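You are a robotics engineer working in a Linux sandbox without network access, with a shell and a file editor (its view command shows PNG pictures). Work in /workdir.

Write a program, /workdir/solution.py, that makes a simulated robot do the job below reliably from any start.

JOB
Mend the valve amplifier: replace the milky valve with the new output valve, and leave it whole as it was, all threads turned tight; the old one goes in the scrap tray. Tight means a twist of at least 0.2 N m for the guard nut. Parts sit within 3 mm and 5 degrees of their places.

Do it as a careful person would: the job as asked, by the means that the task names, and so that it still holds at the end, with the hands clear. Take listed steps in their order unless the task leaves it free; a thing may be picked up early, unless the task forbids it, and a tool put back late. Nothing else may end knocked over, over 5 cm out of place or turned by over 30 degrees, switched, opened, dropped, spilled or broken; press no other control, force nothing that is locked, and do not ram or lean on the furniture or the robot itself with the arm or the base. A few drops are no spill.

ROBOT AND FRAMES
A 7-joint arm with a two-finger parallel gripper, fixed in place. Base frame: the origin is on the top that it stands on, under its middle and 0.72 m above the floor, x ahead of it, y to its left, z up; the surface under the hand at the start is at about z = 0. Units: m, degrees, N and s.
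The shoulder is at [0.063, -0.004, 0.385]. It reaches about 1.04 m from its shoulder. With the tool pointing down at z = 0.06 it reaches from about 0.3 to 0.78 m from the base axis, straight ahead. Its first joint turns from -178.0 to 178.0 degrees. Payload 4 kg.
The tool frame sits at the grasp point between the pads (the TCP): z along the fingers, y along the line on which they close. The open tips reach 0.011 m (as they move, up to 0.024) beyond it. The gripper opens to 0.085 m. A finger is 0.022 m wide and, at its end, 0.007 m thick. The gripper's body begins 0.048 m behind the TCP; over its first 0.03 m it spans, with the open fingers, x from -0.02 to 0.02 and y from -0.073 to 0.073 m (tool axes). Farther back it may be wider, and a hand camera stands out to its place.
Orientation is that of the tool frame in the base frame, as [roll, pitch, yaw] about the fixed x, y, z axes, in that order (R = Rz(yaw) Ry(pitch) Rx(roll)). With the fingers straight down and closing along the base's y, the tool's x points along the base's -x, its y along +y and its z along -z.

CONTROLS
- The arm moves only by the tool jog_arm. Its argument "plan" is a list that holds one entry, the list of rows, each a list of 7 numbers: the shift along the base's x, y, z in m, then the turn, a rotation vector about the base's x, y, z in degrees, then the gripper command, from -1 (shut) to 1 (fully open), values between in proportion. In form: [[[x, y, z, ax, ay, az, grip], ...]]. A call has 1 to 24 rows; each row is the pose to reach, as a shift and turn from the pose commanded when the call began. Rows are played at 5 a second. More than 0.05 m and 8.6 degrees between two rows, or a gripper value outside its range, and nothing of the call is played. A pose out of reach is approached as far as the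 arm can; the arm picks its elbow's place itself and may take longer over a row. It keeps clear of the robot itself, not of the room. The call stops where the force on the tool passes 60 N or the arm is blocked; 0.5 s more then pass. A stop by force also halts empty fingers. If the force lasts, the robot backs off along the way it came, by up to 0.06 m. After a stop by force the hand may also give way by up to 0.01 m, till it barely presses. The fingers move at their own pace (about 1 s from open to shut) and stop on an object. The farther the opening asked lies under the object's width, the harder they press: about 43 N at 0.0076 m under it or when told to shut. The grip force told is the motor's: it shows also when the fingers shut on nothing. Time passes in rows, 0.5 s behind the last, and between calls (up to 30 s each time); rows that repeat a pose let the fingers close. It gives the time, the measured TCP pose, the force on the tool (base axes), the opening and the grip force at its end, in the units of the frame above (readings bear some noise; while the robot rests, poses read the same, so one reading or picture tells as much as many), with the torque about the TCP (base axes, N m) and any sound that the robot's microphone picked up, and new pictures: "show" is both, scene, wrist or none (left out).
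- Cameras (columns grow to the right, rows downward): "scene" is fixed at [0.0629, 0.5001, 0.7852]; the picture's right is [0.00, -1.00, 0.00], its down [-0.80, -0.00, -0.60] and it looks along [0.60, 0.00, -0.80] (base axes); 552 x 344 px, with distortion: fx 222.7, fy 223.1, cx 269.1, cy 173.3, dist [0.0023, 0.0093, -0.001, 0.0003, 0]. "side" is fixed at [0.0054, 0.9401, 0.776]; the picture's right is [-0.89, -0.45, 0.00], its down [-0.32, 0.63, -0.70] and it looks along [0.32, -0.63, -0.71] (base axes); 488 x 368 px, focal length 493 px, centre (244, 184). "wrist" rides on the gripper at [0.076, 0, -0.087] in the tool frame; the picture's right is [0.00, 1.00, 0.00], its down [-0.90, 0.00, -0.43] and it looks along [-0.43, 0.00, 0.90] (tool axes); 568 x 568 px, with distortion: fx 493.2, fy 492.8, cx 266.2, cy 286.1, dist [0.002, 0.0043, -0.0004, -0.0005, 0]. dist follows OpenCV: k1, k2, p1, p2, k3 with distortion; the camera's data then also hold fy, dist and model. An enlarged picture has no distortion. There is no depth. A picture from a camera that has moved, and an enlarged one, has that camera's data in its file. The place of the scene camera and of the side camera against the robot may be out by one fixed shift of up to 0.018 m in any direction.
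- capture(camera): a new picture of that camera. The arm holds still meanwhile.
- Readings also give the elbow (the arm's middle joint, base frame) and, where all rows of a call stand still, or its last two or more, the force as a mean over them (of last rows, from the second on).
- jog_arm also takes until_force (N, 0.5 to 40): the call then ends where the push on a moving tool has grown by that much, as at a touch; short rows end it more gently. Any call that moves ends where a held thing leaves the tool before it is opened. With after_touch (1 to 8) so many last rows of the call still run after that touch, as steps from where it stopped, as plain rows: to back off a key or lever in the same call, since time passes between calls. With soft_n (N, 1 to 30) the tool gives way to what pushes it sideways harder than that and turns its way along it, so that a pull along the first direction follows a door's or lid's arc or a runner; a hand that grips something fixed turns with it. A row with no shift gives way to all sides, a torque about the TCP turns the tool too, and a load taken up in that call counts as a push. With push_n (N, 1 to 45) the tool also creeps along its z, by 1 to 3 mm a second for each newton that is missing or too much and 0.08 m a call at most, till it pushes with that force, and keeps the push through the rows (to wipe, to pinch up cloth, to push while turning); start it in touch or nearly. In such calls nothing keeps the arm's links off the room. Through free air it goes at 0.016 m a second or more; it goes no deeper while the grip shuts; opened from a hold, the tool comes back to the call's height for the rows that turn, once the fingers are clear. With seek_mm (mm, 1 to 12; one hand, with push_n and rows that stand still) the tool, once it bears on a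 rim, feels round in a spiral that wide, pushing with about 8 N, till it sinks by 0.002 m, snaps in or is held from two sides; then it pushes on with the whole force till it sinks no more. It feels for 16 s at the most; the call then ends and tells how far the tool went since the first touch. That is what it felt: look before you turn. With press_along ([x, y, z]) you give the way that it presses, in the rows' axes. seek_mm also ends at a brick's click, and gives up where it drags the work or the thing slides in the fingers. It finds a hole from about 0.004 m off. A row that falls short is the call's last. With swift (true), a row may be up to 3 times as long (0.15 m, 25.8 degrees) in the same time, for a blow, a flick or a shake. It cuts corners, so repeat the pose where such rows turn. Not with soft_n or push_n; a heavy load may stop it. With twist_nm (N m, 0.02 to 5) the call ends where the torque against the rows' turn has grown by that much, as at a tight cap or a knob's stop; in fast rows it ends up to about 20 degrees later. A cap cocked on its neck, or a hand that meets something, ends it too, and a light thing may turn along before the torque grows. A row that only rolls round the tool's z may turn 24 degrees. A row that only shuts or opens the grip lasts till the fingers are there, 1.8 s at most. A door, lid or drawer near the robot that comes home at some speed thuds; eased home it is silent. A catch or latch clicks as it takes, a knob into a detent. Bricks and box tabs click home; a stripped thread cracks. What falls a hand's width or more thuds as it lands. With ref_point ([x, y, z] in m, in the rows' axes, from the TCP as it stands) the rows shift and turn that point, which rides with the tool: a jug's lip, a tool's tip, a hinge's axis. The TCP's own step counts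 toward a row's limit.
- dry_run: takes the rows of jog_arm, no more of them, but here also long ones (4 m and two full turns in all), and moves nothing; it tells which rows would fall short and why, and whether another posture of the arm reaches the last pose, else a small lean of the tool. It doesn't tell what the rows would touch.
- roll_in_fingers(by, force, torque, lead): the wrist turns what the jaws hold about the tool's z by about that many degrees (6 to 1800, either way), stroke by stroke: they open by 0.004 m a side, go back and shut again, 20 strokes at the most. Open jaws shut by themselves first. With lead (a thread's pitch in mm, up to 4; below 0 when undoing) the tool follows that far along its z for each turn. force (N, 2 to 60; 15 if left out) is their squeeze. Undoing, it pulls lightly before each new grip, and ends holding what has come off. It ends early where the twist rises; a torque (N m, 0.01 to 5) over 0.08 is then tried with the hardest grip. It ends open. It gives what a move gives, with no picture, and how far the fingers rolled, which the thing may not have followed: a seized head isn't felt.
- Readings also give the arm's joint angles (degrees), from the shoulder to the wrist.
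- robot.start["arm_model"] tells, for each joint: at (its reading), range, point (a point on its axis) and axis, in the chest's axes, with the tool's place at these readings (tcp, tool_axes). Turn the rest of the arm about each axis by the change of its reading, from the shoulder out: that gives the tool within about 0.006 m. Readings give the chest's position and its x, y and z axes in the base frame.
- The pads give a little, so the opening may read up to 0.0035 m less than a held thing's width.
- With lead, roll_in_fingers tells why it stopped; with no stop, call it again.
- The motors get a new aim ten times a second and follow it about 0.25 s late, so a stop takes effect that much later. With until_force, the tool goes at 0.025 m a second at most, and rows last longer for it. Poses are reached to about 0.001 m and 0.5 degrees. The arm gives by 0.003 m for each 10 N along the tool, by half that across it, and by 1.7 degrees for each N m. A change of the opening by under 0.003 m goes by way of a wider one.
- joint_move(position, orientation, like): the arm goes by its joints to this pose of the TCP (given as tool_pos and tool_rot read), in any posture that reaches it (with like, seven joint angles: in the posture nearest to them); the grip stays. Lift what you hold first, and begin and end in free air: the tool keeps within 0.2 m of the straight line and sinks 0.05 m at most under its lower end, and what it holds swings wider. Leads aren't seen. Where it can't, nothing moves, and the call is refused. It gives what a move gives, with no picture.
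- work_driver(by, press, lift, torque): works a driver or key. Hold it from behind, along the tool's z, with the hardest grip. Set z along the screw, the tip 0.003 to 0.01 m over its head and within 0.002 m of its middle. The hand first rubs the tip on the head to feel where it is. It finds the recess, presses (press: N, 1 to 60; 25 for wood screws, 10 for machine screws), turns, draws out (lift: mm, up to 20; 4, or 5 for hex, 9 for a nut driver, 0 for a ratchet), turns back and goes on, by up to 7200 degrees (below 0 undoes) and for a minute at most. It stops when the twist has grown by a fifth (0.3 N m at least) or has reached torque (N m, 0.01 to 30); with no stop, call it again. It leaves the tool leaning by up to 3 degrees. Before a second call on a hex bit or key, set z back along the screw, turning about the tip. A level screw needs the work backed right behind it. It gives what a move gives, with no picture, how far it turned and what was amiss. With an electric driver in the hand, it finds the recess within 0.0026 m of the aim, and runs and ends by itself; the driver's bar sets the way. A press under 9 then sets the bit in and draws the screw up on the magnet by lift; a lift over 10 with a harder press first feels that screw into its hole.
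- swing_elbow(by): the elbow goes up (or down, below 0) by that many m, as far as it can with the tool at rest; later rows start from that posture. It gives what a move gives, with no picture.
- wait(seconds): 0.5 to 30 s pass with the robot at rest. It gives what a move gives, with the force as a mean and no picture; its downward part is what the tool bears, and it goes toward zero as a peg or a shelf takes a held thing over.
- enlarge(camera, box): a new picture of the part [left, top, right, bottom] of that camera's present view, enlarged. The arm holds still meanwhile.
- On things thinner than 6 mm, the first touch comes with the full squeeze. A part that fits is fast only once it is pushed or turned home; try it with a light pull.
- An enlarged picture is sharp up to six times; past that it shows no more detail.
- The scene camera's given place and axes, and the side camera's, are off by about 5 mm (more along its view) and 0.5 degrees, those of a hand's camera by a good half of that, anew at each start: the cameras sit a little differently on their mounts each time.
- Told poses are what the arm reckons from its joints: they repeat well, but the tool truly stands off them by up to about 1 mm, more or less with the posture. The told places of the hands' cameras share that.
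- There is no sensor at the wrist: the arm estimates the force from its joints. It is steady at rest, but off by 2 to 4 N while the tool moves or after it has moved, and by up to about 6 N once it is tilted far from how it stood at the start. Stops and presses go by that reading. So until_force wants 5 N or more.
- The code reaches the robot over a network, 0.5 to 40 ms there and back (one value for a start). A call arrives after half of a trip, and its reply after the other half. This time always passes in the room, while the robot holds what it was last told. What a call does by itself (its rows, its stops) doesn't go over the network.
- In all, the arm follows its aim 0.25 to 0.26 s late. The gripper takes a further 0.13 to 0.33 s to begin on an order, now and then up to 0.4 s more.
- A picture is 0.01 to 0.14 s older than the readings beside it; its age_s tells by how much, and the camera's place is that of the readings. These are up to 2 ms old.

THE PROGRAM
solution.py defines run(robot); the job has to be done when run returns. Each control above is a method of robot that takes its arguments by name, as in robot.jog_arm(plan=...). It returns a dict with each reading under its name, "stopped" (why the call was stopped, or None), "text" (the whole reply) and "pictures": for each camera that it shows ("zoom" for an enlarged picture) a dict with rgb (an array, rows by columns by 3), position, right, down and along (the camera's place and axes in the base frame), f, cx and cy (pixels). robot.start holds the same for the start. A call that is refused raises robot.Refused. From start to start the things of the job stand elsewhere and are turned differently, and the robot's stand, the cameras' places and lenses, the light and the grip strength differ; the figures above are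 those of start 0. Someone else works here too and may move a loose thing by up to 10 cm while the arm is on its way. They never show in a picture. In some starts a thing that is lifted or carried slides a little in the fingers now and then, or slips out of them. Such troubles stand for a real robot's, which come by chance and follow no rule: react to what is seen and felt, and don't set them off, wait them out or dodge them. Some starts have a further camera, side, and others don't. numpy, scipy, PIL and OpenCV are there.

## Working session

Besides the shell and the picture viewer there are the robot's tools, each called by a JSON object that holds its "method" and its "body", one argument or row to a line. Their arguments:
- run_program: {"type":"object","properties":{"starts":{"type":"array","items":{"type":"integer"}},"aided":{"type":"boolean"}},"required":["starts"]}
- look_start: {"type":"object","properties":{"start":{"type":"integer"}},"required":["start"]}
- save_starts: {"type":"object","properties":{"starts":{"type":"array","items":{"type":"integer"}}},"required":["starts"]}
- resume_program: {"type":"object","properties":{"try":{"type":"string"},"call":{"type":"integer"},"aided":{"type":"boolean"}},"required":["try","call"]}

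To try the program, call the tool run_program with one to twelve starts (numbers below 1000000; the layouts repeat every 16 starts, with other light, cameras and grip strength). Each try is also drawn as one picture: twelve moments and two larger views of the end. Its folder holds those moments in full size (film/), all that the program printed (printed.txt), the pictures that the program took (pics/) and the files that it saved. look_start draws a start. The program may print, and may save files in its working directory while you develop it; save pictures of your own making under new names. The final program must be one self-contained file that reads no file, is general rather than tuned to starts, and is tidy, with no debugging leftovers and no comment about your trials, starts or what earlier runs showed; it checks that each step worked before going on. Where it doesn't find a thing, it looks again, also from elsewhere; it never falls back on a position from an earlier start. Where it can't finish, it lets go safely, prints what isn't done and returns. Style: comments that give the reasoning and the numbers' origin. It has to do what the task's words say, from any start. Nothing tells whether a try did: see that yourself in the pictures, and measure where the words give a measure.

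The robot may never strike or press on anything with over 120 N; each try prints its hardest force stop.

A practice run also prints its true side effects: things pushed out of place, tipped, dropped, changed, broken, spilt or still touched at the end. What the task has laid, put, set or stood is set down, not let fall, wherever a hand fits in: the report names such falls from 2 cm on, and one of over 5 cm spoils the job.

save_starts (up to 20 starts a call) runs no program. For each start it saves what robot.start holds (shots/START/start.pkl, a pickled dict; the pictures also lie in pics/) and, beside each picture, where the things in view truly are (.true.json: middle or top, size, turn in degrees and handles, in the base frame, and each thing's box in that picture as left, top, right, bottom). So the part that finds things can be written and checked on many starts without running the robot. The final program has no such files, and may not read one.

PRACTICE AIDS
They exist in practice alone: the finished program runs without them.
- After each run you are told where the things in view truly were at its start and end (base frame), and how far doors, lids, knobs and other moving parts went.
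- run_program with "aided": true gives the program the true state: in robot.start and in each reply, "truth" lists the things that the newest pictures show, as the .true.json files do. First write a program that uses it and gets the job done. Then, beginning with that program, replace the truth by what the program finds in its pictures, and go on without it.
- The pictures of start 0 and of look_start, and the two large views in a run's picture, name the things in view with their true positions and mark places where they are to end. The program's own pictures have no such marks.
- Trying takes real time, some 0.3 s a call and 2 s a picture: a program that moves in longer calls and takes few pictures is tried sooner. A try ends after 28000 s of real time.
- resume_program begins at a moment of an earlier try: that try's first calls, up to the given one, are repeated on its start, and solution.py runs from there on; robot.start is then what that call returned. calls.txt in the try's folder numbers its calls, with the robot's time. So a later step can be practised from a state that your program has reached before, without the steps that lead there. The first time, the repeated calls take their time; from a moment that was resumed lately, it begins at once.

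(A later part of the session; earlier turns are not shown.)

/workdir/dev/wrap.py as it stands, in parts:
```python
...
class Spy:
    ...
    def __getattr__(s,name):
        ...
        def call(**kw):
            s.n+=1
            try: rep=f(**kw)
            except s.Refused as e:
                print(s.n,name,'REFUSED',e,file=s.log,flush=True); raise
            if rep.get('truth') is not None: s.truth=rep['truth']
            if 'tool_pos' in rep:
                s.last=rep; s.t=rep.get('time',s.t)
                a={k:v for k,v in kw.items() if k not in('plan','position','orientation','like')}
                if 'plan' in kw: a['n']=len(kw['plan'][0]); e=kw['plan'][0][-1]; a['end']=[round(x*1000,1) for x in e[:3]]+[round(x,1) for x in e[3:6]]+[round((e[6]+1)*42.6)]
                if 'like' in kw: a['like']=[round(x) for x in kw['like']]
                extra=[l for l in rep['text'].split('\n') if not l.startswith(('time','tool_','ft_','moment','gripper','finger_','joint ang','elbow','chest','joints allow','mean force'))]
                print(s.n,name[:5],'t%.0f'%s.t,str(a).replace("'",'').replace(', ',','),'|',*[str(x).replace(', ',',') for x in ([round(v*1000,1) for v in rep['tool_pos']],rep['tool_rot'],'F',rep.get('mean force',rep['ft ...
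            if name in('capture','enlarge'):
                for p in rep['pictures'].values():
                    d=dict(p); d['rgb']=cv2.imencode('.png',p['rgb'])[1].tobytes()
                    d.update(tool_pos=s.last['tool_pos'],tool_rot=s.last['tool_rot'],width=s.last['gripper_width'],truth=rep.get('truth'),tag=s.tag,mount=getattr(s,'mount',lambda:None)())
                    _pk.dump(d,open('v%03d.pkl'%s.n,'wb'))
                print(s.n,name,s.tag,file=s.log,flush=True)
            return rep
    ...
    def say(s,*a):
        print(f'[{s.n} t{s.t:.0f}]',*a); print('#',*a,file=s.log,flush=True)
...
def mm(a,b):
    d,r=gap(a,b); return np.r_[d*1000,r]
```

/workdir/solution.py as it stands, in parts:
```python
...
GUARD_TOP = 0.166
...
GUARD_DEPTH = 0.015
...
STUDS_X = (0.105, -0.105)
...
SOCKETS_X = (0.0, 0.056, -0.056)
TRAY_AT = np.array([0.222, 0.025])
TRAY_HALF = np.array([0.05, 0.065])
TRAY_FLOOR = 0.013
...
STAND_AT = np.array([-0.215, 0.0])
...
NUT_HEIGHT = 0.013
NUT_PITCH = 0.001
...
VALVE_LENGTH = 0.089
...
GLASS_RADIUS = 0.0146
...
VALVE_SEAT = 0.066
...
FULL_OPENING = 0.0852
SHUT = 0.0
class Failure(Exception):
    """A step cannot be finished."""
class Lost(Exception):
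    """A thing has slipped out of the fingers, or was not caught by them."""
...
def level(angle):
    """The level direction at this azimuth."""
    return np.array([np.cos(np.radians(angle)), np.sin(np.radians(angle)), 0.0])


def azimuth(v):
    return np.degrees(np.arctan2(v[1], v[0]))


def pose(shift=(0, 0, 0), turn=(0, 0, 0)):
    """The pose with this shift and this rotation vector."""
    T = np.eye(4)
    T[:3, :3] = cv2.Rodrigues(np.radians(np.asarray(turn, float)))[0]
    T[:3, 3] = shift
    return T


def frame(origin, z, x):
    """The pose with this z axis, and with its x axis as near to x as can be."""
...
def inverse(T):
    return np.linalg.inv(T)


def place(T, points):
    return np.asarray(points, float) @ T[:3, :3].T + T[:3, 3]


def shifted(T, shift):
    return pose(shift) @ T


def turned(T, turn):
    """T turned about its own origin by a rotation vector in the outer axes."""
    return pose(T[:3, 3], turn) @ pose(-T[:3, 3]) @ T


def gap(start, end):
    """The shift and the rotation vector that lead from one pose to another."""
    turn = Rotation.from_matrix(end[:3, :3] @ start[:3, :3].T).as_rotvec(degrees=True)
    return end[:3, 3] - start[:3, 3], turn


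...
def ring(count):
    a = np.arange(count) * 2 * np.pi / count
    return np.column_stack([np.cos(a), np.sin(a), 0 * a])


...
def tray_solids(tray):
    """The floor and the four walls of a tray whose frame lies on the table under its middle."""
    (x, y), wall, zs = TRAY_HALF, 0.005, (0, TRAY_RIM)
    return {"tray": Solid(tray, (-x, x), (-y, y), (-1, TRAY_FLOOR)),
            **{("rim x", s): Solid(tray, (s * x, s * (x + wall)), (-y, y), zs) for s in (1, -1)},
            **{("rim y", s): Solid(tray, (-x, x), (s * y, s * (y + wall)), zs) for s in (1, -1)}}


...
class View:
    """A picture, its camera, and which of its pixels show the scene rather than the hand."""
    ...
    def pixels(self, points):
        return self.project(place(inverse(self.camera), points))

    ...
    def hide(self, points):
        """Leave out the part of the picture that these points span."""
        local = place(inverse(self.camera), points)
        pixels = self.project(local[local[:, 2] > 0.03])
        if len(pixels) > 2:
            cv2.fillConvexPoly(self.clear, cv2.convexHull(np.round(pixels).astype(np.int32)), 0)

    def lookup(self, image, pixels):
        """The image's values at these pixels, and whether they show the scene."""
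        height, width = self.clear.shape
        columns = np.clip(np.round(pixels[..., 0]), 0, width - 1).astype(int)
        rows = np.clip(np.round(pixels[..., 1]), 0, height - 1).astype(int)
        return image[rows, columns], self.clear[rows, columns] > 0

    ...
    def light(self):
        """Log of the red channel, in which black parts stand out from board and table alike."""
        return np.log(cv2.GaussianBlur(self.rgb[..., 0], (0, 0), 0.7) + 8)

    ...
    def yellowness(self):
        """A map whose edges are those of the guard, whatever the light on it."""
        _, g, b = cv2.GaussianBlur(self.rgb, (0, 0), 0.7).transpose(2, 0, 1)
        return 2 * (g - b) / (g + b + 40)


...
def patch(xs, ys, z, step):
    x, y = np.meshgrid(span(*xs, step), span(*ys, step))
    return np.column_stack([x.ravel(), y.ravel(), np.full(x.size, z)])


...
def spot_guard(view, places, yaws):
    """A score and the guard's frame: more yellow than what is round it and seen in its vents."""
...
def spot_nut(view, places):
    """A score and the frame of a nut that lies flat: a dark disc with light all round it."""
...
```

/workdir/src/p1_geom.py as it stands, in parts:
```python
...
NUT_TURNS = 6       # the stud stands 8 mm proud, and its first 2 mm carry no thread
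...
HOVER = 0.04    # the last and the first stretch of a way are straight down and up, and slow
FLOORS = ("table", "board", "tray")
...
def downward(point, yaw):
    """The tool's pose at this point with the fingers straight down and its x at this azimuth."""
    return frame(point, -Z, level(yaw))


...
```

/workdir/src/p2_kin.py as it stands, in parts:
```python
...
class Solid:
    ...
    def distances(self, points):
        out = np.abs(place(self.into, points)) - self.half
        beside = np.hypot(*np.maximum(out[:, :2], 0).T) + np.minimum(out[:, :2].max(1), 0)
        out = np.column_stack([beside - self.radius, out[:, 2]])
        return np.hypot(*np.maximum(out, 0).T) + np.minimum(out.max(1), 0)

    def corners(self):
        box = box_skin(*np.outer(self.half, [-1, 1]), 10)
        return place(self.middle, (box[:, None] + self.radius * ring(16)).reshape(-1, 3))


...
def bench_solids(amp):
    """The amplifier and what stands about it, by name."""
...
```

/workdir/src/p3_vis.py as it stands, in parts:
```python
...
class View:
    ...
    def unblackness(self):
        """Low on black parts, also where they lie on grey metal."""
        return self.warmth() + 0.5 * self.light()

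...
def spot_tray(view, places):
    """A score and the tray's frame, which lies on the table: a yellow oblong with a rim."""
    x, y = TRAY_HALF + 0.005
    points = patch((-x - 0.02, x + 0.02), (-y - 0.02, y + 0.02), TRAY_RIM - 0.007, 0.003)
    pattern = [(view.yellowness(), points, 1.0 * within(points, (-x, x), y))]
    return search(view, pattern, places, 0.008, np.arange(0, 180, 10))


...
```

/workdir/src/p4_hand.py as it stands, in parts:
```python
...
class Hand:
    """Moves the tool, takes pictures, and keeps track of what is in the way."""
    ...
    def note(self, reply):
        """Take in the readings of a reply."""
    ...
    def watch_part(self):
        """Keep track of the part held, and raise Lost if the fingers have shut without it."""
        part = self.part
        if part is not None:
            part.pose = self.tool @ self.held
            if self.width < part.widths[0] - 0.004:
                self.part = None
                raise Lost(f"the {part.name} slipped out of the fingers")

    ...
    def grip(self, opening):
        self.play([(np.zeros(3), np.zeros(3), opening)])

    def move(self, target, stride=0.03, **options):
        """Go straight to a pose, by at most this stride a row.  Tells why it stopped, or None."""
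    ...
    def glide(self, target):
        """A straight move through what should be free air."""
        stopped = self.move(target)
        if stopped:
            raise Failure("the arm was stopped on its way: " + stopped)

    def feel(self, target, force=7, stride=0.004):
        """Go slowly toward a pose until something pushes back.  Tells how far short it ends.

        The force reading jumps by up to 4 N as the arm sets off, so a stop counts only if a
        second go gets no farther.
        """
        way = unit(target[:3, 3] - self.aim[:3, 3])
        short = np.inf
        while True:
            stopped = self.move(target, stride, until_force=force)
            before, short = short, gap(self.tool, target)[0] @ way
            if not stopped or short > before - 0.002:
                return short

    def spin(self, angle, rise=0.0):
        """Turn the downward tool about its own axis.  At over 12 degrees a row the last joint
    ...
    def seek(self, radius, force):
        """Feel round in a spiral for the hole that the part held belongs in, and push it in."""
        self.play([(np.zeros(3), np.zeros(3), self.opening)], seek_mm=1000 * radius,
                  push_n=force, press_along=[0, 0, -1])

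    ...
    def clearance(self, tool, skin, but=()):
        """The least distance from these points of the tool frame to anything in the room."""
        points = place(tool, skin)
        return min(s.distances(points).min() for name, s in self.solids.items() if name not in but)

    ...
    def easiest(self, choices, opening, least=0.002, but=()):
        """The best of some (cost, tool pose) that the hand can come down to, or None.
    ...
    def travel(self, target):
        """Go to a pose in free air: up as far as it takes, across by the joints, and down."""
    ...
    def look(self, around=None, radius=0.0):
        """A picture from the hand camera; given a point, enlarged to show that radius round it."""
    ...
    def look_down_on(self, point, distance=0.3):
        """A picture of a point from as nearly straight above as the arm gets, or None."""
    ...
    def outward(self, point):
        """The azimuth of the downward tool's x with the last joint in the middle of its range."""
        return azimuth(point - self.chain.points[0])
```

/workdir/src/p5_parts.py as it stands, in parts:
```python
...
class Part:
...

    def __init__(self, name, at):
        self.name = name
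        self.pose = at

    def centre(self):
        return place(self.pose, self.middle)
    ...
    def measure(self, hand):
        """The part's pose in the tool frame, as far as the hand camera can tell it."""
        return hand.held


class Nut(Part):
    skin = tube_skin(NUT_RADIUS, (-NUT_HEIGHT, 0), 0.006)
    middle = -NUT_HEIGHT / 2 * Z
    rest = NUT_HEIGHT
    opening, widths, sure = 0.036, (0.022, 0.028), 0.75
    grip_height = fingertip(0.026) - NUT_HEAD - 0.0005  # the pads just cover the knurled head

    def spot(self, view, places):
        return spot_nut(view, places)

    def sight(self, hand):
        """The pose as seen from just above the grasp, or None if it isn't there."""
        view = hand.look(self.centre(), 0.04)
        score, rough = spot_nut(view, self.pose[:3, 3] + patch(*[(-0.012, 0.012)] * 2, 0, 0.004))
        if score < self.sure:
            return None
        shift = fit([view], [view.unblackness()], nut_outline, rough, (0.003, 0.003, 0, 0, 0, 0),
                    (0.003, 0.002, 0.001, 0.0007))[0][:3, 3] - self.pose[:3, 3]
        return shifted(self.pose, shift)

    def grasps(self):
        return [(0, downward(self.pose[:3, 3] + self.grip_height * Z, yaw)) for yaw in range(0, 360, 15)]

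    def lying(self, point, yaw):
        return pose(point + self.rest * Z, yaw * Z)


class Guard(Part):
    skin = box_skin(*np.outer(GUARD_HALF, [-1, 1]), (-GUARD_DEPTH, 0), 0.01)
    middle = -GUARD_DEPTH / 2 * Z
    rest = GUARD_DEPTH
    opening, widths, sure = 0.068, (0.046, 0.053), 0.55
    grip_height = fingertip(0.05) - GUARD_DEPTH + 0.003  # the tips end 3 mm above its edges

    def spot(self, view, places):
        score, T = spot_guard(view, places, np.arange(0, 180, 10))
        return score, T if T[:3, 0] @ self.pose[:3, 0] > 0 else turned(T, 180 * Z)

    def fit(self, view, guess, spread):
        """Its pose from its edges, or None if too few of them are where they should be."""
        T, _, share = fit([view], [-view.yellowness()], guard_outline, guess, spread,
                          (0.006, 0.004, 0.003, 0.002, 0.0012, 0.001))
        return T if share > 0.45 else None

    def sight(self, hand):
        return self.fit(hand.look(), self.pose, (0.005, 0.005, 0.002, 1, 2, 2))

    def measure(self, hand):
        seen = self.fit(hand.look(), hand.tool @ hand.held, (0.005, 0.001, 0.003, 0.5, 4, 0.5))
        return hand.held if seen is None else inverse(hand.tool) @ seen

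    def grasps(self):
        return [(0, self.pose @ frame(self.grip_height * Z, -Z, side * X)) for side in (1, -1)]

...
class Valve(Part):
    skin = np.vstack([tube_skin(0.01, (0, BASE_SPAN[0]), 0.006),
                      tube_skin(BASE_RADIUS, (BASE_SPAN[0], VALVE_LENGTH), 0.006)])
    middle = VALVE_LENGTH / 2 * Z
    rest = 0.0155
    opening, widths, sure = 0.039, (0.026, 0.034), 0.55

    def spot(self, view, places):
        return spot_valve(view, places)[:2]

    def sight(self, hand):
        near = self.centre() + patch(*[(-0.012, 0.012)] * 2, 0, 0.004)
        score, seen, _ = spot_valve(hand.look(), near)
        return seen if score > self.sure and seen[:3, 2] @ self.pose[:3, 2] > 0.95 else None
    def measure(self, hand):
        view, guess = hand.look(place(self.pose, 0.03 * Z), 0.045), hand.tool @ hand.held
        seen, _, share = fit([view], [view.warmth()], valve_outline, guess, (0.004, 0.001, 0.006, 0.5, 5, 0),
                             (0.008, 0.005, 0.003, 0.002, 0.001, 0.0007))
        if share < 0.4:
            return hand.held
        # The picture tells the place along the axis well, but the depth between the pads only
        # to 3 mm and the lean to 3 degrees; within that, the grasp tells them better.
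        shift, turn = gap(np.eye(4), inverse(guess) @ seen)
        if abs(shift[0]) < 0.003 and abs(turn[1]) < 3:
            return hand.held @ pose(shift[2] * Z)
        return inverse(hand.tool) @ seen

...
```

```bash
cd /workdir && python3 - <<'E'
def sub(p,old,new):
    s=open(p).read(); assert s.count(old)==1,(p,old,s.count(old)); open(p,'w').write(s.replace(old,new))
p='src/p4_hand.py'
sub(p,'''            part.pose = self.tool @ self.held
            if self.width''','''            part.near = place(self.tool @ self.held, part.middle)
            if self.width''')
sub(p,'def feel(self, target, force=7, stride=0.004)','def feel(self, target, force=7, stride=0.003)')
p='src/p5_parts.py'
sub(p,'''    def __init__(self, name, at):
        self.name = name
        self.pose = at
''','''    def __init__(self, name, at):
        self.name = name
        self.pose = at              # where it last lay
        self.near = self.centre()   # where it last was, lying or carried
''')
sub(p,'''    rest = NUT_HEIGHT
''','''    rest, floors = NUT_HEIGHT, (*FLOORS, "chassis", "guard")
''')
sub(p,'''    rest = GUARD_DEPTH
''','''    rest, floors = GUARD_DEPTH, FLOORS
''')
sub(p,'''    rest = 0.0155
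''','''    rest, floors = 0.0155, FLOORS
''')
sub(p,'''        view, guess = hand.look(place(self.pose, 0.03 * Z), 0.045), hand.tool @ hand.held
''','''        guess = hand.tool @ hand.held
        view = hand.look(place(guess, 0.03 * Z), 0.045)
''')
E
cat > src/p6_job.py <<'E'
# ---------------------------------------------------------------- handling any part

class Bench:
    """Finds the amplifier, and finds, picks up and lays down loose parts about it."""

    def __init__(self, robot):
        self.hand = Hand(robot)
        self.amp = np.eye(4)
        self.front = None  # a picture of the table in front of the board

    def settle_amplifier(self, amp):
        self.amp = amp
        self.hand.solids.update(bench_solids(amp))

    def views_of_room(self):
        """The pictures of the start, then pictures from high over the table all round."""
        yield [View(picture) for picture in self.hand.robot.start["pictures"].values()]
        for side in (0, 45, -45, 80, -90):
            try:
                self.hand.travel(downward(0.5 * level(side) + 0.5 * Z, side))
            except Failure:
                continue
            yield [self.hand.look(), View(self.hand.robot.capture(camera="scene")["pictures"]["scene"])]

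    def locate_amplifier(self):
        """Find it roughly, then exactly by its guard.  Seeing the guard from three sides also
        tells how the hand camera sits on its mount."""
        hand = self.hand
        for views in self.views_of_room():
            score, amp = max(map(spot_amplifier, views), key=lambda found: found[0])
            if score < 0.45:
                continue
            self.settle_amplifier(amp)
            view = hand.look_down_on(place(amp, GUARD_TOP * Z), 0.32)
            if view is None:
                continue
            places = place(amp, patch((-0.05, 0.05), (-0.05, 0.05), GUARD_TOP, 0.004))
            score, guard = spot_guard(view, places, azimuth(amp[:3, 0]) + np.arange(-8, 9, 2), True)
            if score < 0.6:
                continue
            self.settle_amplifier(shifted(guard, -GUARD_TOP * Z))
            views = [view]
            for side in azimuth(guard[:3, 0]) + np.array([90, 180, 270]):
                tool = downward(guard[:3, 3] + 0.105 * Z + 0.02 * level(side), side)
                if hand.easiest([(0, tool)], FULL_OPENING) is not None:
                    hand.travel(tool)
                    views.append(hand.look())
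            guard, mount, share = fit(
                views, [-view.yellowness() for view in views], guard_outline, guard,
                (0.005, 0.005, 0, 0, 0, 1), (0.005, 0.004, 0.003, 0.002, 0.0012, 0.001),
                mount_spread=(0.003, 0.003, 0.004, 0.4, 0.4, 0.4))
            if share > 0.5:
                hand.mount = mount
                self.settle_amplifier(shifted(guard, -GUARD_TOP * Z))
                return
        raise Failure("the amplifier is nowhere to be seen")

    def resting_places(self, centre, radius, floors):
        """A grid of points round a centre, each on whichever of these floors lies under it."""
        points = patch(*np.add.outer(centre[:2], [-radius, radius]), 0, 0.006)
        for solid in (self.hand.solids[name] for name in floors if name in self.hand.solids):
            over = solid.distances(points * [1, 1, 0] + (solid.top - 0.001) * Z) < 0
            points[over, 2] = np.maximum(points[over, 2], solid.top)
        return points

    def survey(self, near, floors, but=()):
        """Pictures from above a point, then from ever farther round it, with the other known
        things left out; with each, the resting places that it shows, the nearest first."""
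        for centre in near * [1, 1, 0] + np.vstack([np.zeros(3), 0.15 * ring(6), 0.35 * ring(10)]):
            view = self.hand.look_down_on(centre)
            if view is None:
                continue
            for name, solid in self.hand.solids.items():
                if name not in (*floors, *but) and solid.top < 0.2:
                    view.hide(solid.corners())
            for radius in (0.03, 0.15):
                places = self.resting_places(centre, radius, floors)
                yield view, places[view.lookup(view.clear, view.pixels(places))[1]]

    def find(self, part):
        for view, places in self.survey(part.near, part.floors, (part.name,)):
            score, seen = part.spot(view, places + part.rest * Z)
            if score > part.sure:
                return self.settle(part, seen)
        raise Failure(f"the {part.name} is nowhere to be seen")

    def settle(self, part, at):
        """Note where a part lies."""
        part.pose = at
        part.near = part.centre()
        self.hand.solids[part.name] = part.solid()

    def close_on(self, part, opening=SHUT):
        """Shut the fingers on a part.  Raises Lost, with them open, unless they read its width."""
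        hand = self.hand
        hand.grip(opening)
        if not part.widths[0] < hand.width < part.widths[1]:
            hand.grip(part.opening)
            raise Lost(f"the fingers missed the {part.name}")
        # The pads draw it into the plane midway between them.
        x, _, z, origin = (inverse(hand.tool) @ part.pose)[:3].T
        across = np.cross(Y, z)
        hand.held = frame(origin * [1, 0, 1], z * [1, 0, 1], across if across @ x > 0 else -across)
        hand.part = part
        hand.solids.pop(part.name, None)

    def open_hand(self):
        """Let go of the part held, where it is."""
        hand = self.hand
        part, hand.part = hand.part, None
        self.settle(part, hand.tool @ hand.held)
        hand.grip(part.opening)

    def rise(self):
        """Go straight up out of a tight place."""
        if self.hand.feel(shifted(self.hand.aim, HOVER * Z), force=15, stride=0.005) > 0.01:
            raise Failure("the hand is caught")

    def reach_for(self, part, grasp):
        """Come down on a grasp and shut the fingers.  Raises Lost if the part isn't there."""
        if self.hand.feel(grasp) > 0.004:
            raise Lost(f"the fingers landed on something by the {part.name}")
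        self.close_on(part)

    def pick_up(self, part):
        """Look for a part where it lay, else wherever it has got to, and lift it."""
        hand = self.hand
        if np.linalg.norm((part.near - part.centre())[:2]) > 0.04:
            self.find(part)
        for _ in range(6):
            grasp = hand.easiest(part.grasps(), part.opening, but=(part.name,))
            if grasp is None:
                self.nudge(part)
            else:
                hand.travel(shifted(grasp, HOVER * Z))
                hand.grip(part.opening)
                seen = part.sight(hand)
                if seen is not None:
                    grasp = seen @ inverse(part.pose) @ grasp
                    self.settle(part, seen)
                    if hand.easiest([(0, grasp)], part.opening, 0, (part.name,)) is None:
                        continue
                    hand.glide(shifted(grasp, HOVER * Z))
                    self.reach_for(part, grasp)
                    return self.rise()
            self.find(part)
        raise Failure(f"the fingers can't get at the {part.name}")

    def nudge(self, part):
        raise Failure(f"the fingers can't get at the {part.name}")

    def set_down(self, tool):
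        """Lower the part held until it rests, and let go.  Tells whether the place was free."""
        hand = self.hand
        hand.travel(shifted(tool, HOVER * Z))
        free = hand.feel(shifted(tool, -0.02 * Z)) < 0.02 + 0.015
        if free:
            self.open_hand()
        self.rise()
        return free

    def park(self):
        """Lay the part held on bare table in front of the board, well away from the rest."""
        hand, part = self.hand, self.hand.part
        wanted = place(self.amp, part.parking)
        image = self.front.unblackness()
        least = np.median(image) - 0.7  # shade takes off up to 0.4, a thing or the floor over 1
        choices = []
        for point in place(self.amp, patch((-0.32, 0.12), (-0.32, -0.14), 0, 0.02)):
            for yaw in part.yaws(azimuth(self.amp[:3, 0]), hand.outward(wanted)):
                lying = part.lying(point, yaw)
                values, clear = self.front.lookup(image, self.front.pixels(place(lying, 1.2 * part.skin)))
                if clear.all() and values.min() > least and hand.clearance(lying, part.skin, ("table",)) > 0.025:
                    choices.append((1000 * np.linalg.norm(point - wanted), lying @ inverse(hand.held)))
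        for _ in range(4):
            tool = hand.easiest(choices, part.opening, least=0.015)
            if tool is None:
                break
            if self.set_down(tool):
                return
            choices = [c for c in choices if np.linalg.norm(gap(c[1], tool)[0]) > 0.06]
        raise Failure(f"there is no free place for the {part.name}")

    def persist(self, *attempts):
        """Do the first of these; each time a part is lost, get clear and go on with the last."""
        for attempt in attempts[:-1] + attempts[-1:] * 8:
            try:
                return attempt()
            except Lost as trouble:
                print(f"{trouble}; trying again")
                self.rise()
        raise Failure("it keeps going wrong")


# ---------------------------------------------------------------- the job

STROKE = 180  # a nut is turned this far at a time, to keep the elbow in


class Job(Bench):
    """The steps of the repair."""

    def take_stock(self):
        """Find all that the job needs before anything is taken apart."""
        self.locate_amplifier()
        self.seats = [self.amp @ pose((x, 0, GUARD_TOP + NUT_HEIGHT)) for x in STUDS_X]
        self.nuts = [Nut(f"nut {k + 1}", seat) for k, seat in enumerate(self.seats)]
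        self.guard = Guard("guard", self.amp @ pose(GUARD_TOP * Z))
        for part in (*self.nuts, self.guard):
            self.settle(part, part.pose)
        self.hand.solids.update(tray_solids(self.amp @ pose((*TRAY_AT, 0))))
        self.new = Valve("new valve", self.amp @ pose((*STAND_AT, 0)))  # the search begins here
        self.find(self.new)
        self.front = self.hand.look_down_on(place(self.amp, (-0.1, -0.19, 0)), 0.42)
        if self.front is None:
            raise Failure("the table in front of the amplifier is out of reach")

    # ---- nuts

    def over_stud(self, seat, turn):
        """Bring the hand over a stud, turned this far from the middle of its range.  Gives the
        tool's pose for a nut that is fully home."""
        hand = self.hand
        tool = downward(seat[:3, 3] + Nut.grip_height * Z, hand.outward(seat[:3, 3]))
        hand.travel(shifted(tool, HOVER * Z))
        hand.spin(turn)
        return turned(tool, turn * Z)

    def nut_holds(self):
        """Pull lightly on the nut held.  If it isn't on its thread, it comes 12 mm up."""
        before = self.hand.aim
        if self.hand.feel(shifted(before, 0.012 * Z), force=6, stride=0.002) < 0.006:
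            return False
        self.hand.move(before)
        return True

    def unscrew(self, k):
        hand, nut = self.hand, self.nuts[k]
        hand.grip(nut.opening)
        self.reach_for(nut, self.over_stud(self.seats[k], -STROKE / 2))
        for turns in np.arange(1, 2 * NUT_TURNS * 360 / STROKE) * STROKE / 360:
            hand.spin(STROKE, NUT_PITCH * STROKE / 360)
            if turns >= NUT_TURNS - 0.5 and not self.nut_holds():
                return
            self.open_hand()
            hand.spin(-STROKE)
            self.close_on(nut)
        raise Failure(f"the {nut.name} doesn't come off")

    def take_off_nut(self, k):
        self.persist(lambda: (self.unscrew(k), self.rise(), self.park()),
                     lambda: (self.pick_up(self.nuts[k]), self.park()))

    def start_nut(self, k):
        """Set the nut held on its stud and give it a first stroke.  Tells whether it took."""
        hand = self.hand
        self.over_stud(self.seats[k], STROKE / 2)
        entry = shifted(self.seats[k], NUT_TURNS * NUT_PITCH * Z)
        tool = shifted(hand.aim, entry[:3, 3] - (hand.aim @ hand.held)[:3, 3])
        # It drops onto the stud from up to 1 mm off; it is least sure to be central along the pads.
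        for offset in 0.0013 * np.array([(0, 0), (1, 0), (-1, 0), (0, 1), (0, -1), (2, 0), (-2, 0)]):
            hand.glide(shifted(tool @ pose((*offset, 0)), 0.01 * Z))
            hand.feel(shifted(tool @ pose((*offset, 0)), -0.008 * Z), force=6, stride=0.002)
            hand.move(shifted(hand.aim, -0.0015 * Z))  # the arm gives: this presses with 5 N
            hand.spin(-STROKE, -NUT_PITCH * STROKE / 360)
            hand.move(shifted(hand.aim, 0.0015 * Z))
            if self.nut_holds():
                return True
            hand.spin(STROKE)
        return False

    def screw_on(self, k):
        hand, nut = self.hand, self.nuts[k]
        self.pick_up(nut)
        if not self.start_nut(k):
            self.rise()
            self.park()
            raise Lost(f"the {nut.name} didn't take on its thread")
        # All but the last turn is run down with a light grip, which can't strip the thread.
        for _ in range(round((NUT_TURNS - 1) * 360 / STROKE) - 1):
            self.open_hand()
            hand.spin(STROKE)
            self.close_on(nut, 0.02)
            hand.spin(-STROKE, -NUT_PITCH * STROKE / 360)
        self.open_hand()
        hand.spin(STROKE / 2)
        # The torque reading may be 0.15 N m out, so twice the 0.2 N m that counts as tight is asked.
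        for _ in range(3):
            reply = hand.note(hand.robot.roll_in_fingers(by=720, force=20, torque=0.4, lead=1000 * NUT_PITCH))
            hand.aim, hand.opening = hand.tool, hand.width
            if reply["stopped"]:
                break
        else:
            raise Failure(f"the {nut.name} doesn't get tight")
        self.settle(nut, self.seats[k])
        self.rise()

    def put_on_nut(self, k):
        self.persist(lambda: self.screw_on(k))

    # ---- guard

    def lift_guard(self):
        """Lift it off the studs, noting its place as the camera sees it from the grasp."""
        hand, guard = self.hand, self.guard
        grasp = hand.easiest(guard.grasps(), guard.opening, but=(guard.name,))
        if grasp is None:
            raise Failure("the guard is out of reach")
        hand.grip(guard.opening)
        hand.travel(shifted(grasp, HOVER * Z))
        self.reach_for(guard, grasp)
        hand.held = guard.measure(hand)
        self.home = hand.tool @ hand.held
        self.rise()

    def take_off_guard(self):
        self.persist(lambda: (self.lift_guard(), self.park()),
                     lambda: (self.pick_up(self.guard), self.park()))

    def lower_guard(self):
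        hand, guard = self.hand, self.guard
        self.pick_up(guard)
        ends = [(0, T @ inverse(hand.held)) for T in (self.home, turned(self.home, 180 * Z))]
        home = hand.easiest(ends, guard.opening) @ hand.held
        hand.travel(shifted(home @ inverse(hand.held), HOVER * Z))
        for _ in range(6):
            hand.held = guard.measure(hand)
            tool = home @ inverse(hand.held)
            hand.glide(shifted(tool, 0.02 * Z))
            # On the studs' tips it stands 8 mm or more too high.
            if hand.feel(shifted(tool, -0.005 * Z)) > 0.005 + 0.003:
                hand.seek(0.003, 10)
            if hand.tool[2, 3] < tool[2, 3] + 0.003:
                self.open_hand()
                return self.rise()
            hand.glide(shifted(hand.aim, 0.015 * Z))
        self.park()
        raise Lost("the guard didn't go over its studs")

    def put_on_guard(self):
        self.persist(self.lower_guard)

    # ---- valves

    def domes(self):
        """How light the top of what stands in each socket is, against the guard-free chassis."""
        view = self.hand.look_down_on(place(self.amp, (VALVE_SEAT + VALVE_LENGTH) * Z), 0.2)
        if view is None:
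            raise Failure("the valves can't be seen")
        top = patch((-0.007, 0.007), (-0.007, 0.007), VALVE_SEAT + VALVE_LENGTH - 0.002, 0.001)
        return {x: np.median(view.lookup(view.light(), view.pixels(place(self.amp, top + x * X)))[0])
                for x in SOCKETS_X}

    def find_milky_valve(self):
        """A sound valve has a dark mirror in its dome; where air has got in, that turns white."""
        domes = self.domes()
        self.socket = max(domes, key=domes.get)
        if domes[self.socket] < sorted(domes.values())[1] + 0.3:
            raise Failure("no valve looks milky")
        self.old = Valve("milky valve", self.amp @ pose((self.socket, 0, VALVE_SEAT), 90 * Z))

    def at_socket(self, held):
        """The tool's pose with a valve, held so, home in the socket; None if there is no room.
        The hand comes from the front, between the other two valves."""
        seats = [(abs(yaw - 90), self.amp @ pose((self.socket, 0, VALVE_SEAT), yaw * Z) @ inverse(held))
                 for yaw in range(80, 101, 5)]
        return self.hand.easiest(seats, Valve.opening, 0.001, (("socket", self.socket),))

    def pull_valve(self):
        hand = self.hand
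        grasp = self.at_socket(inverse(Valve.grasp(70)))
        if grasp is None:
            raise Failure("the milky valve is out of reach")
        hand.grip(Valve.opening)
        hand.travel(shifted(grasp, (HOVER + 0.02) * Z))
        self.reach_for(self.old, grasp)
        hand.move(shifted(hand.aim, 0.025 * Z), 0.002, until_force=35)  # it takes some 12 N
        if hand.tool[2, 3] < grasp[2, 3] + 0.015:
            raise Failure("the milky valve doesn't come out")
        self.rise()

    def find_tray(self):
        rims = [name for name in tray_solids(self.amp) if name != "tray"]
        near = self.hand.solids["tray"].middle[:3, 3]
        for view, places in self.survey(near, FLOORS, (*rims, self.old.name)):
            score, tray = spot_tray(view, places * [1, 1, 0])
            if score > 0.7:
                self.tray = tray
                return self.hand.solids.update(tray_solids(tray))
        raise Failure("the scrap tray is nowhere to be seen")

    def lay_in_tray(self):
        hand, valve = self.hand, self.old
        middle = place(self.tray, TRAY_FLOOR * Z)
        lyings = [valve.lying(middle, yaw) for yaw in range(0, 360, 15)]
        choices = [(0, T @ inverse(hand.held)) for T in lyings
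                   if hand.clearance(T, valve.skin, FLOORS) > 0.006]
        tool = hand.easiest(choices, valve.opening)
        if tool is None or not self.set_down(tool):
            self.park()
            raise Lost("the milky valve didn't go into the tray")
        self.find_tray()
        self.find(valve)
        if (np.abs(place(inverse(self.tray), valve.centre())[:2]) > TRAY_HALF).any():
            raise Lost("the milky valve isn't in the tray")

    def scrap_milky_valve(self):
        self.find_milky_valve()
        self.find_tray()
        self.persist(lambda: (self.pull_valve(), self.lay_in_tray()),
                     lambda: (self.pick_up(self.old), self.lay_in_tray()))

    def plug_in(self):
        hand, valve = self.hand, self.new
        self.pick_up(valve)
        hand.held = valve.measure(hand)
        tool = self.at_socket(hand.held)
        if tool is None or hand.width > 2 * GLASS_RADIUS + 0.001:
            self.park()
            raise Lost("the new valve has to be gripped another way")
        hand.travel(shifted(tool, (HOVER + 0.02) * Z))
        hand.glide(shifted(tool, HOVER * Z))
        hand.heard = ""
        # On top of the socket it stands 12 mm high; in it, 4 mm, till some 13 N snap it home.
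        if hand.feel(shifted(tool, -0.005 * Z)) > 0.005 + 0.008:
            hand.seek(0.006, 20)
        if "snap" not in hand.heard:
            hand.move(shifted(hand.aim, -0.012 * Z), 0.001, until_force=22)
        if "snap" not in hand.heard:
            self.rise()
            self.park()
            raise Lost("the new valve didn't snap into its socket")
        hand.move(shifted(hand.aim, (hand.tool[2, 3] - hand.aim[2, 3]) * Z))
        self.open_hand()
        del hand.solids[valve.name]
        self.rise()

    def fit_new_valve(self):
        self.persist(self.plug_in)

    # ---- the whole

    def withdraw(self):
        """Leave the hand high over the amplifier, clear of everything."""
        self.hand.look_down_on(place(self.amp, GUARD_TOP * Z), 0.32)

    def steps(self):
        return [("find the amplifier and the new valve", self.take_stock),
                ("take off the first nut", lambda: self.take_off_nut(0)),
                ("take off the second nut", lambda: self.take_off_nut(1)),
                ("take off the guard", self.take_off_guard),
                ("put the milky valve in the scrap tray", self.scrap_milky_valve),
                ("plug in the new valve", self.fit_new_valve),
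                ("put the guard back", self.put_on_guard),
                ("tighten the second nut", lambda: self.put_on_nut(1)),
                ("tighten the first nut", lambda: self.put_on_nut(0)),
                ("withdraw", self.withdraw)]


def run(robot):
    job = Job(robot)
    for name, step in job.steps():
        step()
E
python3 - <<'E'
def sub(p,old,new):
    s=open(p).read(); assert s.count(old)==1,(p,old,s.count(old)); open(p,'w').write(s.replace(old,new))
p='/workdir/src/p5_parts.py'
sub(p,'''    def spot(self, view, places):
        return spot_nut(view, places)
''','''    parking = (-0.22, -0.18, 0)

    def yaws(self, along, outward):
        return outward + np.array([0, 180])

    def spot(self, view, places):
        return spot_nut(view, places)
''')
sub(p,'''    def spot(self, view, places):
        score, T = spot_guard''','''    parking = (-0.02, -0.16, 0)

    def yaws(self, along, outward):
        return along + np.array([0, 180])

    def spot(self, view, places):
        score, T = spot_guard''')
sub(p,'''    def spot(self, view, places):
        return spot_valve''','''    parking = (-0.12, -0.26, 0)

    def yaws(self, along, outward):
        return outward + np.array([180, 135, 225, 100, 260])

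    def spot(self, view, places):
        return spot_valve''')
E
cat > dev/main.py <<'E'
STATE=None; FIRST=0; LAST=99; SKIP=()
def _trace(cls,names,r):
    import functools
    for n in names:
        f=getattr(cls,n)
        def g(*a,_f=f,_n=n,**k):
            old=r.tag; r.tag=_n
            if not _n in('spot','sight','measure','feel','domes'): r.note('>',_n,*[getattr(x,'name','') for x in a[1:2]])
            try: out=_f(*a,**k)
            finally: r.tag=old
            if _n=='spot': r.note('spot',a[0].name,'%.2f'%out[0],len(a[2]),_err(r,a[0],out[1]))
            if _n=='sight': r.note('sight',a[0].name,None if out is None else (mm(a[0].pose,out),_err(r,a[0],out)))
            if _n=='measure': r.note('measure',a[0].name,mm(np.eye(4),inverse(a[1].held)@out),_err(r,a[0],a[1].tool@out))
            if _n=='feel': r.note('feel short %.1f'%(out*1000))
            if _n=='domes': r.note('domes',out)
            return out
        setattr(cls,n,g)
def _err(r,part,T):
    c=place(T,part.middle); t=r.T({'nut':'guard nut','gua':'valve guard','new':'new output valve','mil':'milky valve'}[part.name[:3]],c)
    return '' if t is None else 'true-est %s tilt %s'%((np.array(t['centre'])-c)*1000,t['tilt'])
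def run(robot):
    import traceback
    r=Spy(robot); r.note=lambda *a:print('#',*a,file=r.log,flush=True)
    if STATE: job=_pk.loads(_b64.b64decode(STATE)); jb=Job.__new__(Job); job=_load(job); job.hand.robot=r; r.n=job.ncall
    else: job=Job(r)
    r.hand=job.hand; r.mount=lambda:job.hand.mount
    for cls in (Nut,Guard,Valve): _trace(cls,['spot','sight','measure'],r)
    _trace(Hand,['feel','seek'],r); _trace(Job,['find','pick_up','park','set_down','nudge','start_nut','find_tray','domes','locate_amplifier'],r)
    t0=_time.process_time()
    for k,(name,step) in enumerate(job.steps()):
        if k<FIRST or k>LAST or k in SKIP: continue
        job.hand.robot=None; job.ncall=r.n; _pk.dump(_dump(job),open('state%d.pk'%k,'wb')); job.hand.robot=r
        r.note('=====',k,name,'call',r.n)
        try: step()
        except Exception as e:
            r.say('FAILED',name,repr(e)); traceback.print_exc(file=r.log); return
    r.say('done; cpu %.0f'%(_time.process_time()-t0))
def _dump(o,memo=None):
    memo={} if memo is None else memo
    if type(o).__name__ in('Job','Hand','Chain','Solid','View','Nut','Guard','Valve'):
        if id(o) not in memo:
            memo[id(o)]=d={'__c':type(o).__name__}
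            for k,v in vars(o).items(): d[k]=v.astype(np.uint8) if k=='rgb' else _dump(v,memo)
        return memo[id(o)]
    if isinstance(o,dict): return {k:_dump(v,memo) for k,v in o.items()}
    if isinstance(o,list): return [_dump(v,memo) for v in o]
    return o
def _load(o,memo=None):
    memo={} if memo is None else memo
    if isinstance(o,dict) and '__c' in o:
        if id(o) not in memo:
            c=globals()[o['__c']]; memo[id(o)]=x=c.__new__(c)
            for k,v in o.items():
                if k!='__c': setattr(x,k,v.astype(np.float32) if k=='rgb' else _load(v,memo))
        return memo[id(o)]
    if isinstance(o,dict): return {k:_load(v,memo) for k,v in o.items()}
    if isinstance(o,list): return [_load(v,memo) for v in o]
    return o
E
sed -i 's/jb=Job.__new__(Job); //' dev/main.py
python3 - <<'E'
p='/workdir/dev/wrap.py'; s=open(p).read()
s=s.replace("mount=getattr(s,'mount',lambda:None)())","mount=s.mount(),lens=s.hand.lens[:3,3])")
s=s.replace("cv2.imencode('.png',p['rgb'])[1]","cv2.imencode('.png',p['rgb'],[cv2.IMWRITE_PNG_COMPRESSION,1])[1]")
open(p,'w').write(s)
E
cat > dev/mk.py <<'E'
#!/usr/bin/env python3
# mk.py [final] | [run=DIR first=K] [last=K] [skip=a,b] [extra=file]
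import sys,glob,base64,pickle
a=dict(x.split('=') if '=' in x else (x,1) for x in sys.argv[1:])
s=''.join(open(f).read() for f in sorted(glob.glob('/workdir/src/p*.py')))
if 'final' not in a:
    s+=open('/workdir/dev/wrap.py').read()+'\n'+open('/workdir/dev/main.py').read()
    if 'run' in a:
        b=open(f"/workdir/runs/{a['run']}/state{a['first']}.pk",'rb').read()
        s+=f"\nSTATE={base64.b64encode(b)!r}\nFIRST={a['first']}\n"; print('resume at call',pickle.loads(b)['ncall'])
    if 'last' in a: s+=f"\nLAST={a['last']}\n"
    if 'skip' in a: s+=f"\nSKIP=({a['skip']},)\n"
    if 'extra' in a: s+='\n'+open(a['extra']).read()
open('/workdir/solution.py','w').write(s)
compile(s,'solution.py','exec'); print(len(s.splitlines()),'lines')
E
python3 dev/mk.py; df -h /workdir | tail -1
```

```text
1592 lines
/dev/vda        252G  1.8G   80G   3% /
```

{"method": "run_program", "body": {
  "starts": [0],
  "aided": true
}}

```text
start 0: the program ran to its end; ended at 928 s after 398 calls; force stops 0; side effects: none; picture: runs/017_start0/film.png
truly, at the start (base frame, m): valve guard middle [0.29, 0.39, 0.158], turned -90.0 degrees; rectifier valve middle [0.29, 0.446, 0.111], turned -90.0 degrees; new output valve middle [0.381, 0.635, 0.025], turned 28.0 degrees; red driver valve middle [0.29, 0.334, 0.111], turned -90.0 degrees; guard nut middle [0.29, 0.495, 0.172], turned -90.0 degrees; guard nut middle [0.29, 0.285, 0.172], turned -90.0 degrees; milky valve middle [0.29, 0.39, 0.111], turned -90.0 degrees; scrap tray inside top [0.315, 0.168, 0.013], turned -90.0 degrees; boom microphone middle [0.58, 0.08, 0.287], turned 90.0 degrees; valve amplifier middle [0.319, 0.39, 0.092], turned -90.0 degrees; amplifier leaflet middle [0.599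, 0.465, 0.133], turned -82.0 degrees; red work board middle [0.315, 0.39, 0.013], turned -90.0 degrees; scrap tray middle [0.315, 0.168, 0.023], turned -90.0 degrees
truly, at the end (base frame, m): valve guard middle [0.291, 0.391, 0.158], turned -90.0 degrees; rectifier valve middle [0.29, 0.446, 0.111], turned -90.0 degrees; new output valve middle [0.29, 0.39, 0.111], turned -150.0 degrees; red driver valve middle [0.29, 0.334, 0.111], turned -90.0 degrees; guard nut middle [0.29, 0.495, 0.172], turned 54.0 degrees; guard nut middle [0.29, 0.285, 0.172], turned 179.0 degrees; milky valve middle [0.312, 0.17, 0.028], turned -45.0 degrees; scrap tray inside top [0.315, 0.168, 0.013], turned -90.0 degrees; valve amplifier middle [0.319, 0.39, 0.092], turned -90.0 degrees; red work board middle [0.315, 0.39, 0.013], turned -90.0 degrees; scrap tray middle [0.315, 0.168, 0.023], turned -90.0 degrees; boom microphone middle [0.58, 0.08, 0.287], turned 90.0 degrees; amplifier leaflet middle [0.599, 0.465, 0.133], turned -82.0 degrees
[398 t928] done; cpu 38
```

View /workdir/runs/017_start0/film.png

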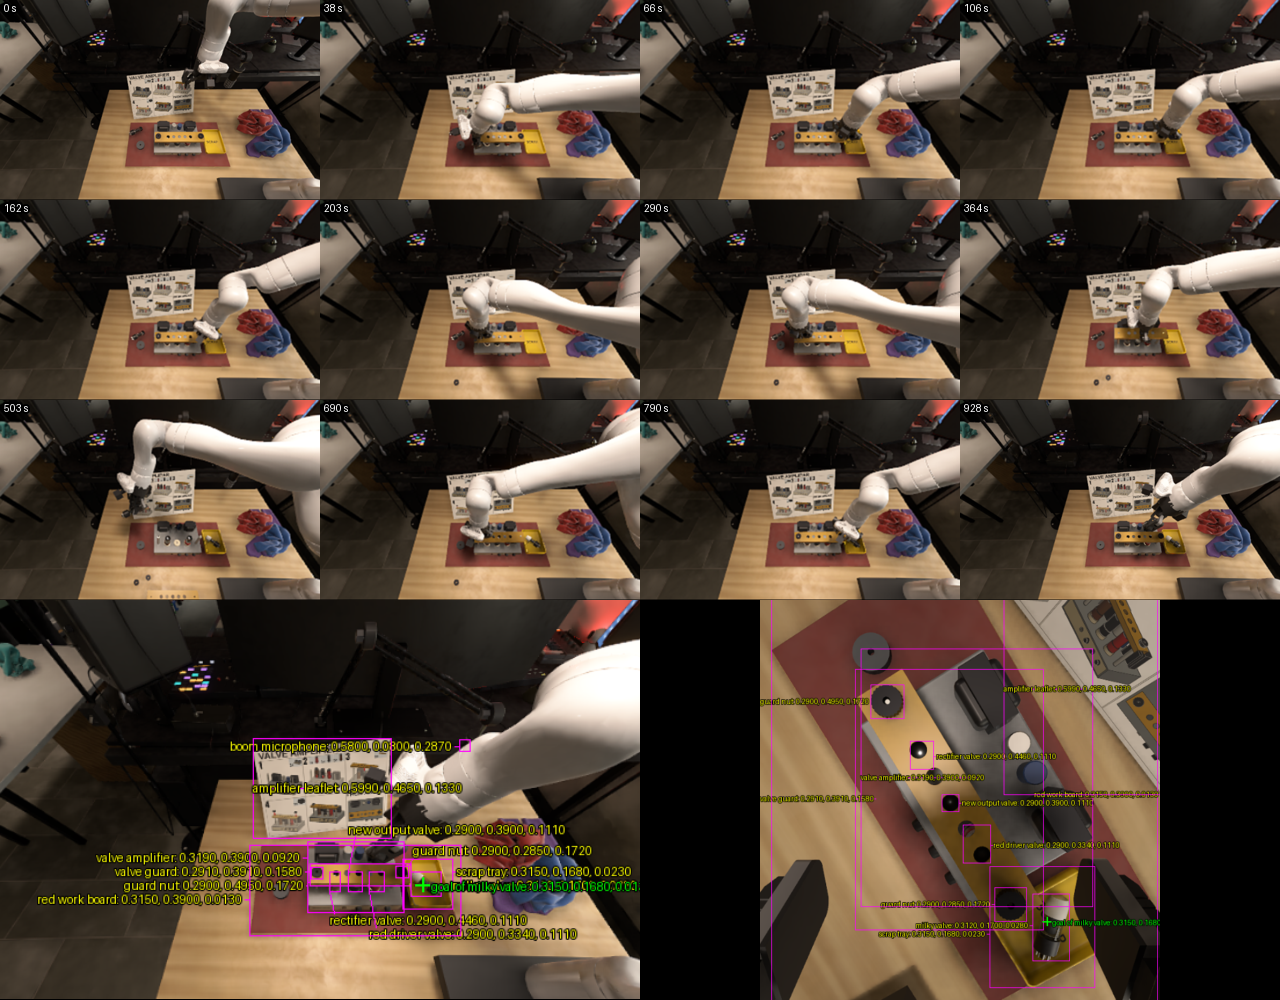

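```bash
cd /workdir; grep '^#' runs/017_start0/log.txt | cut -c1-170 | head -150; grep -E "roll|heard|seek_mm" runs/017_start0/log.txt | cut -c1-420
```

```text
# ===== 0 find the amplifier and the new valve call 0
# > locate_amplifier
# > find new valve
# spot new valve 0.39 74 true-est [79.06 50.59  0.5 ] tilt 92
# spot new valve 0.86 1996 true-est [-0.7 -0.2  0.5] tilt 92
# ===== 1 take off the first nut call 23
# feel short -0.3
# feel short 11.9
# feel short 0.0
# feel short -0.4
# > park
# > set_down 
# feel short 21.2
# feel short -0.4
# ===== 2 take off the second nut call 85
# feel short 0.1
# feel short 11.9
# feel short 11.6
# feel short -0.3
# feel short -0.6
# > park
# > set_down 
# feel short 21.3
# feel short -0.1
# ===== 3 take off the guard call 155
# feel short -0.7
# measure guard [-0.87 -0.24 -0.33 -0.03 -0.48  0.08] true-est [-0.55 -0.89  0.83] tilt 0
# feel short -0.5
# > park
# > set_down 
# feel short 19.7
# feel short -0.2
# ===== 4 put the milky valve in the scrap tray call 170
# domes {0.0: np.float32(5.566343), 0.056: np.float32(3.5854762), -0.056: np.float32(3.8264956)}
# > find_tray
# feel short -0.4
# feel short -0.3
# > set_down 
# feel short 20.1
# feel short 0.1
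# > find_tray
# > find milky valve
# spot milky valve 0.81 132 true-est [-0.77  2.2  -0.5 ] tilt 91
# ===== 5 plug in the new valve call 211
# > pick_up new valve
# sight new valve None
# > find new valve
# spot new valve 0.84 132 true-est [-0.92  0.21  0.5 ] tilt 92
# sight new valve (array([-0.67,  0.11,  0.  ,  0.  ,  0.  ,  0.  ]), 'true-est [-0.25  0.1   0.5 ] tilt 92')
# feel short 0.1
# feel short -0.2
# measure new valve [ 0.    0.   -0.49  0.   -0.    0.  ] true-est [ 0.38 -1.03  0.43] tilt 92
# feel short 9.2
# feel short 0.2
# ===== 6 put the guard back call 242
# > pick_up guard
# sight guard None
# > find guard
# spot guard 0.48 132 true-est [  1.03 -83.66   0.5 ] tilt 0
# spot guard 0.72 2299 true-est [-1.63 -0.66  0.5 ] tilt 0
# sight guard (array([-1.98,  0.26, -0.38, -0.16,  0.1 , -0.55]), 'true-est [ 0.36 -0.9   0.88] tilt 0')
# feel short -0.0
# feel short -0.3
# measure guard [-0.79 -0.24  0.01 -0.01 -0.03 -0.03] true-est [-0.33 -0.22  0.46] tilt 0
# feel short 5.0
# feel short -0.5
# ===== 7 tighten the second nut call 273
# > pick_up nut 2
# sight nut 2 (array([0.24, 1.47, 0.  , 0.  , 0.  , 0.  ]), 'true-est [-0.87 -2.16 -0.8 ] tilt 0')
# feel short -0.3
# feel short -0.3
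# > start_nut 
# feel short 9.5
# feel short 12.2
# feel short -0.2
# ===== 8 tighten the first nut call 333
# > pick_up nut 1
# sight nut 1 (array([-0.11,  1.56,  0.  ,  0.  ,  0.  ,  0.  ]), 'true-est [-0.43 -1.85 -0.67] tilt 0')
# feel short -0.8
# feel short 0.2
# > start_nut 
# feel short 11.2
# feel short 13.8
# feel short 0.2
# ===== 9 withdraw call 394
# done; cpu 38
188 jog_a t416 {until_force: 35,n: 13,end: [0.0,0.0,25.0,0.0,0.0,0.0,0]} | [275.1,389.4,152.4] [-180.0,70.0,-179.5] F [-3.4,0.4,0.5] Mz -0.22 w 0.0284 42.8 [85,67,-22,113,87,90,1] heard: pop
239 jog_a t520 {until_force: 22,n: 12,end: [0.0,0.0,-12.0,0.0,0.0,0.0,0]} | [275.3,390.5,127.1] [179.6,70.8,179.8] F [-2.9,-2.6,15.7] Mz 0.4 w 0.0284 42.5 [88,70,-18,110,86,87,-1] heard: snap
332 roll_ t748 {by: 720,force: 20,torque: 0.4,lead: 1.0} | [290.6,495.4,195.3] [179.8,0.1,31.9] F [-1.03,-1.59,-0.14] Mz -0.01 w 0.0372 0.1 [66,44,1,82,-1,55,-33] fingers rolled: 381.0 strokes: 5 stopped: the twist at the wrist rose to the torque asked for
393 roll_ t918 {by: 720,force: 20,torque: 0.4,lead: 1.0} | [291.0,285.0,197.3] [179.9,-0.1,-22.9] F [-0.1,-0.7,1.71] Mz 0.04 w 0.0372 0.1 [63,26,16,119,-12,36,-62] fingers rolled: 419.0 strokes: 5 stopped: the twist at the wrist rose to the torque asked for
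```

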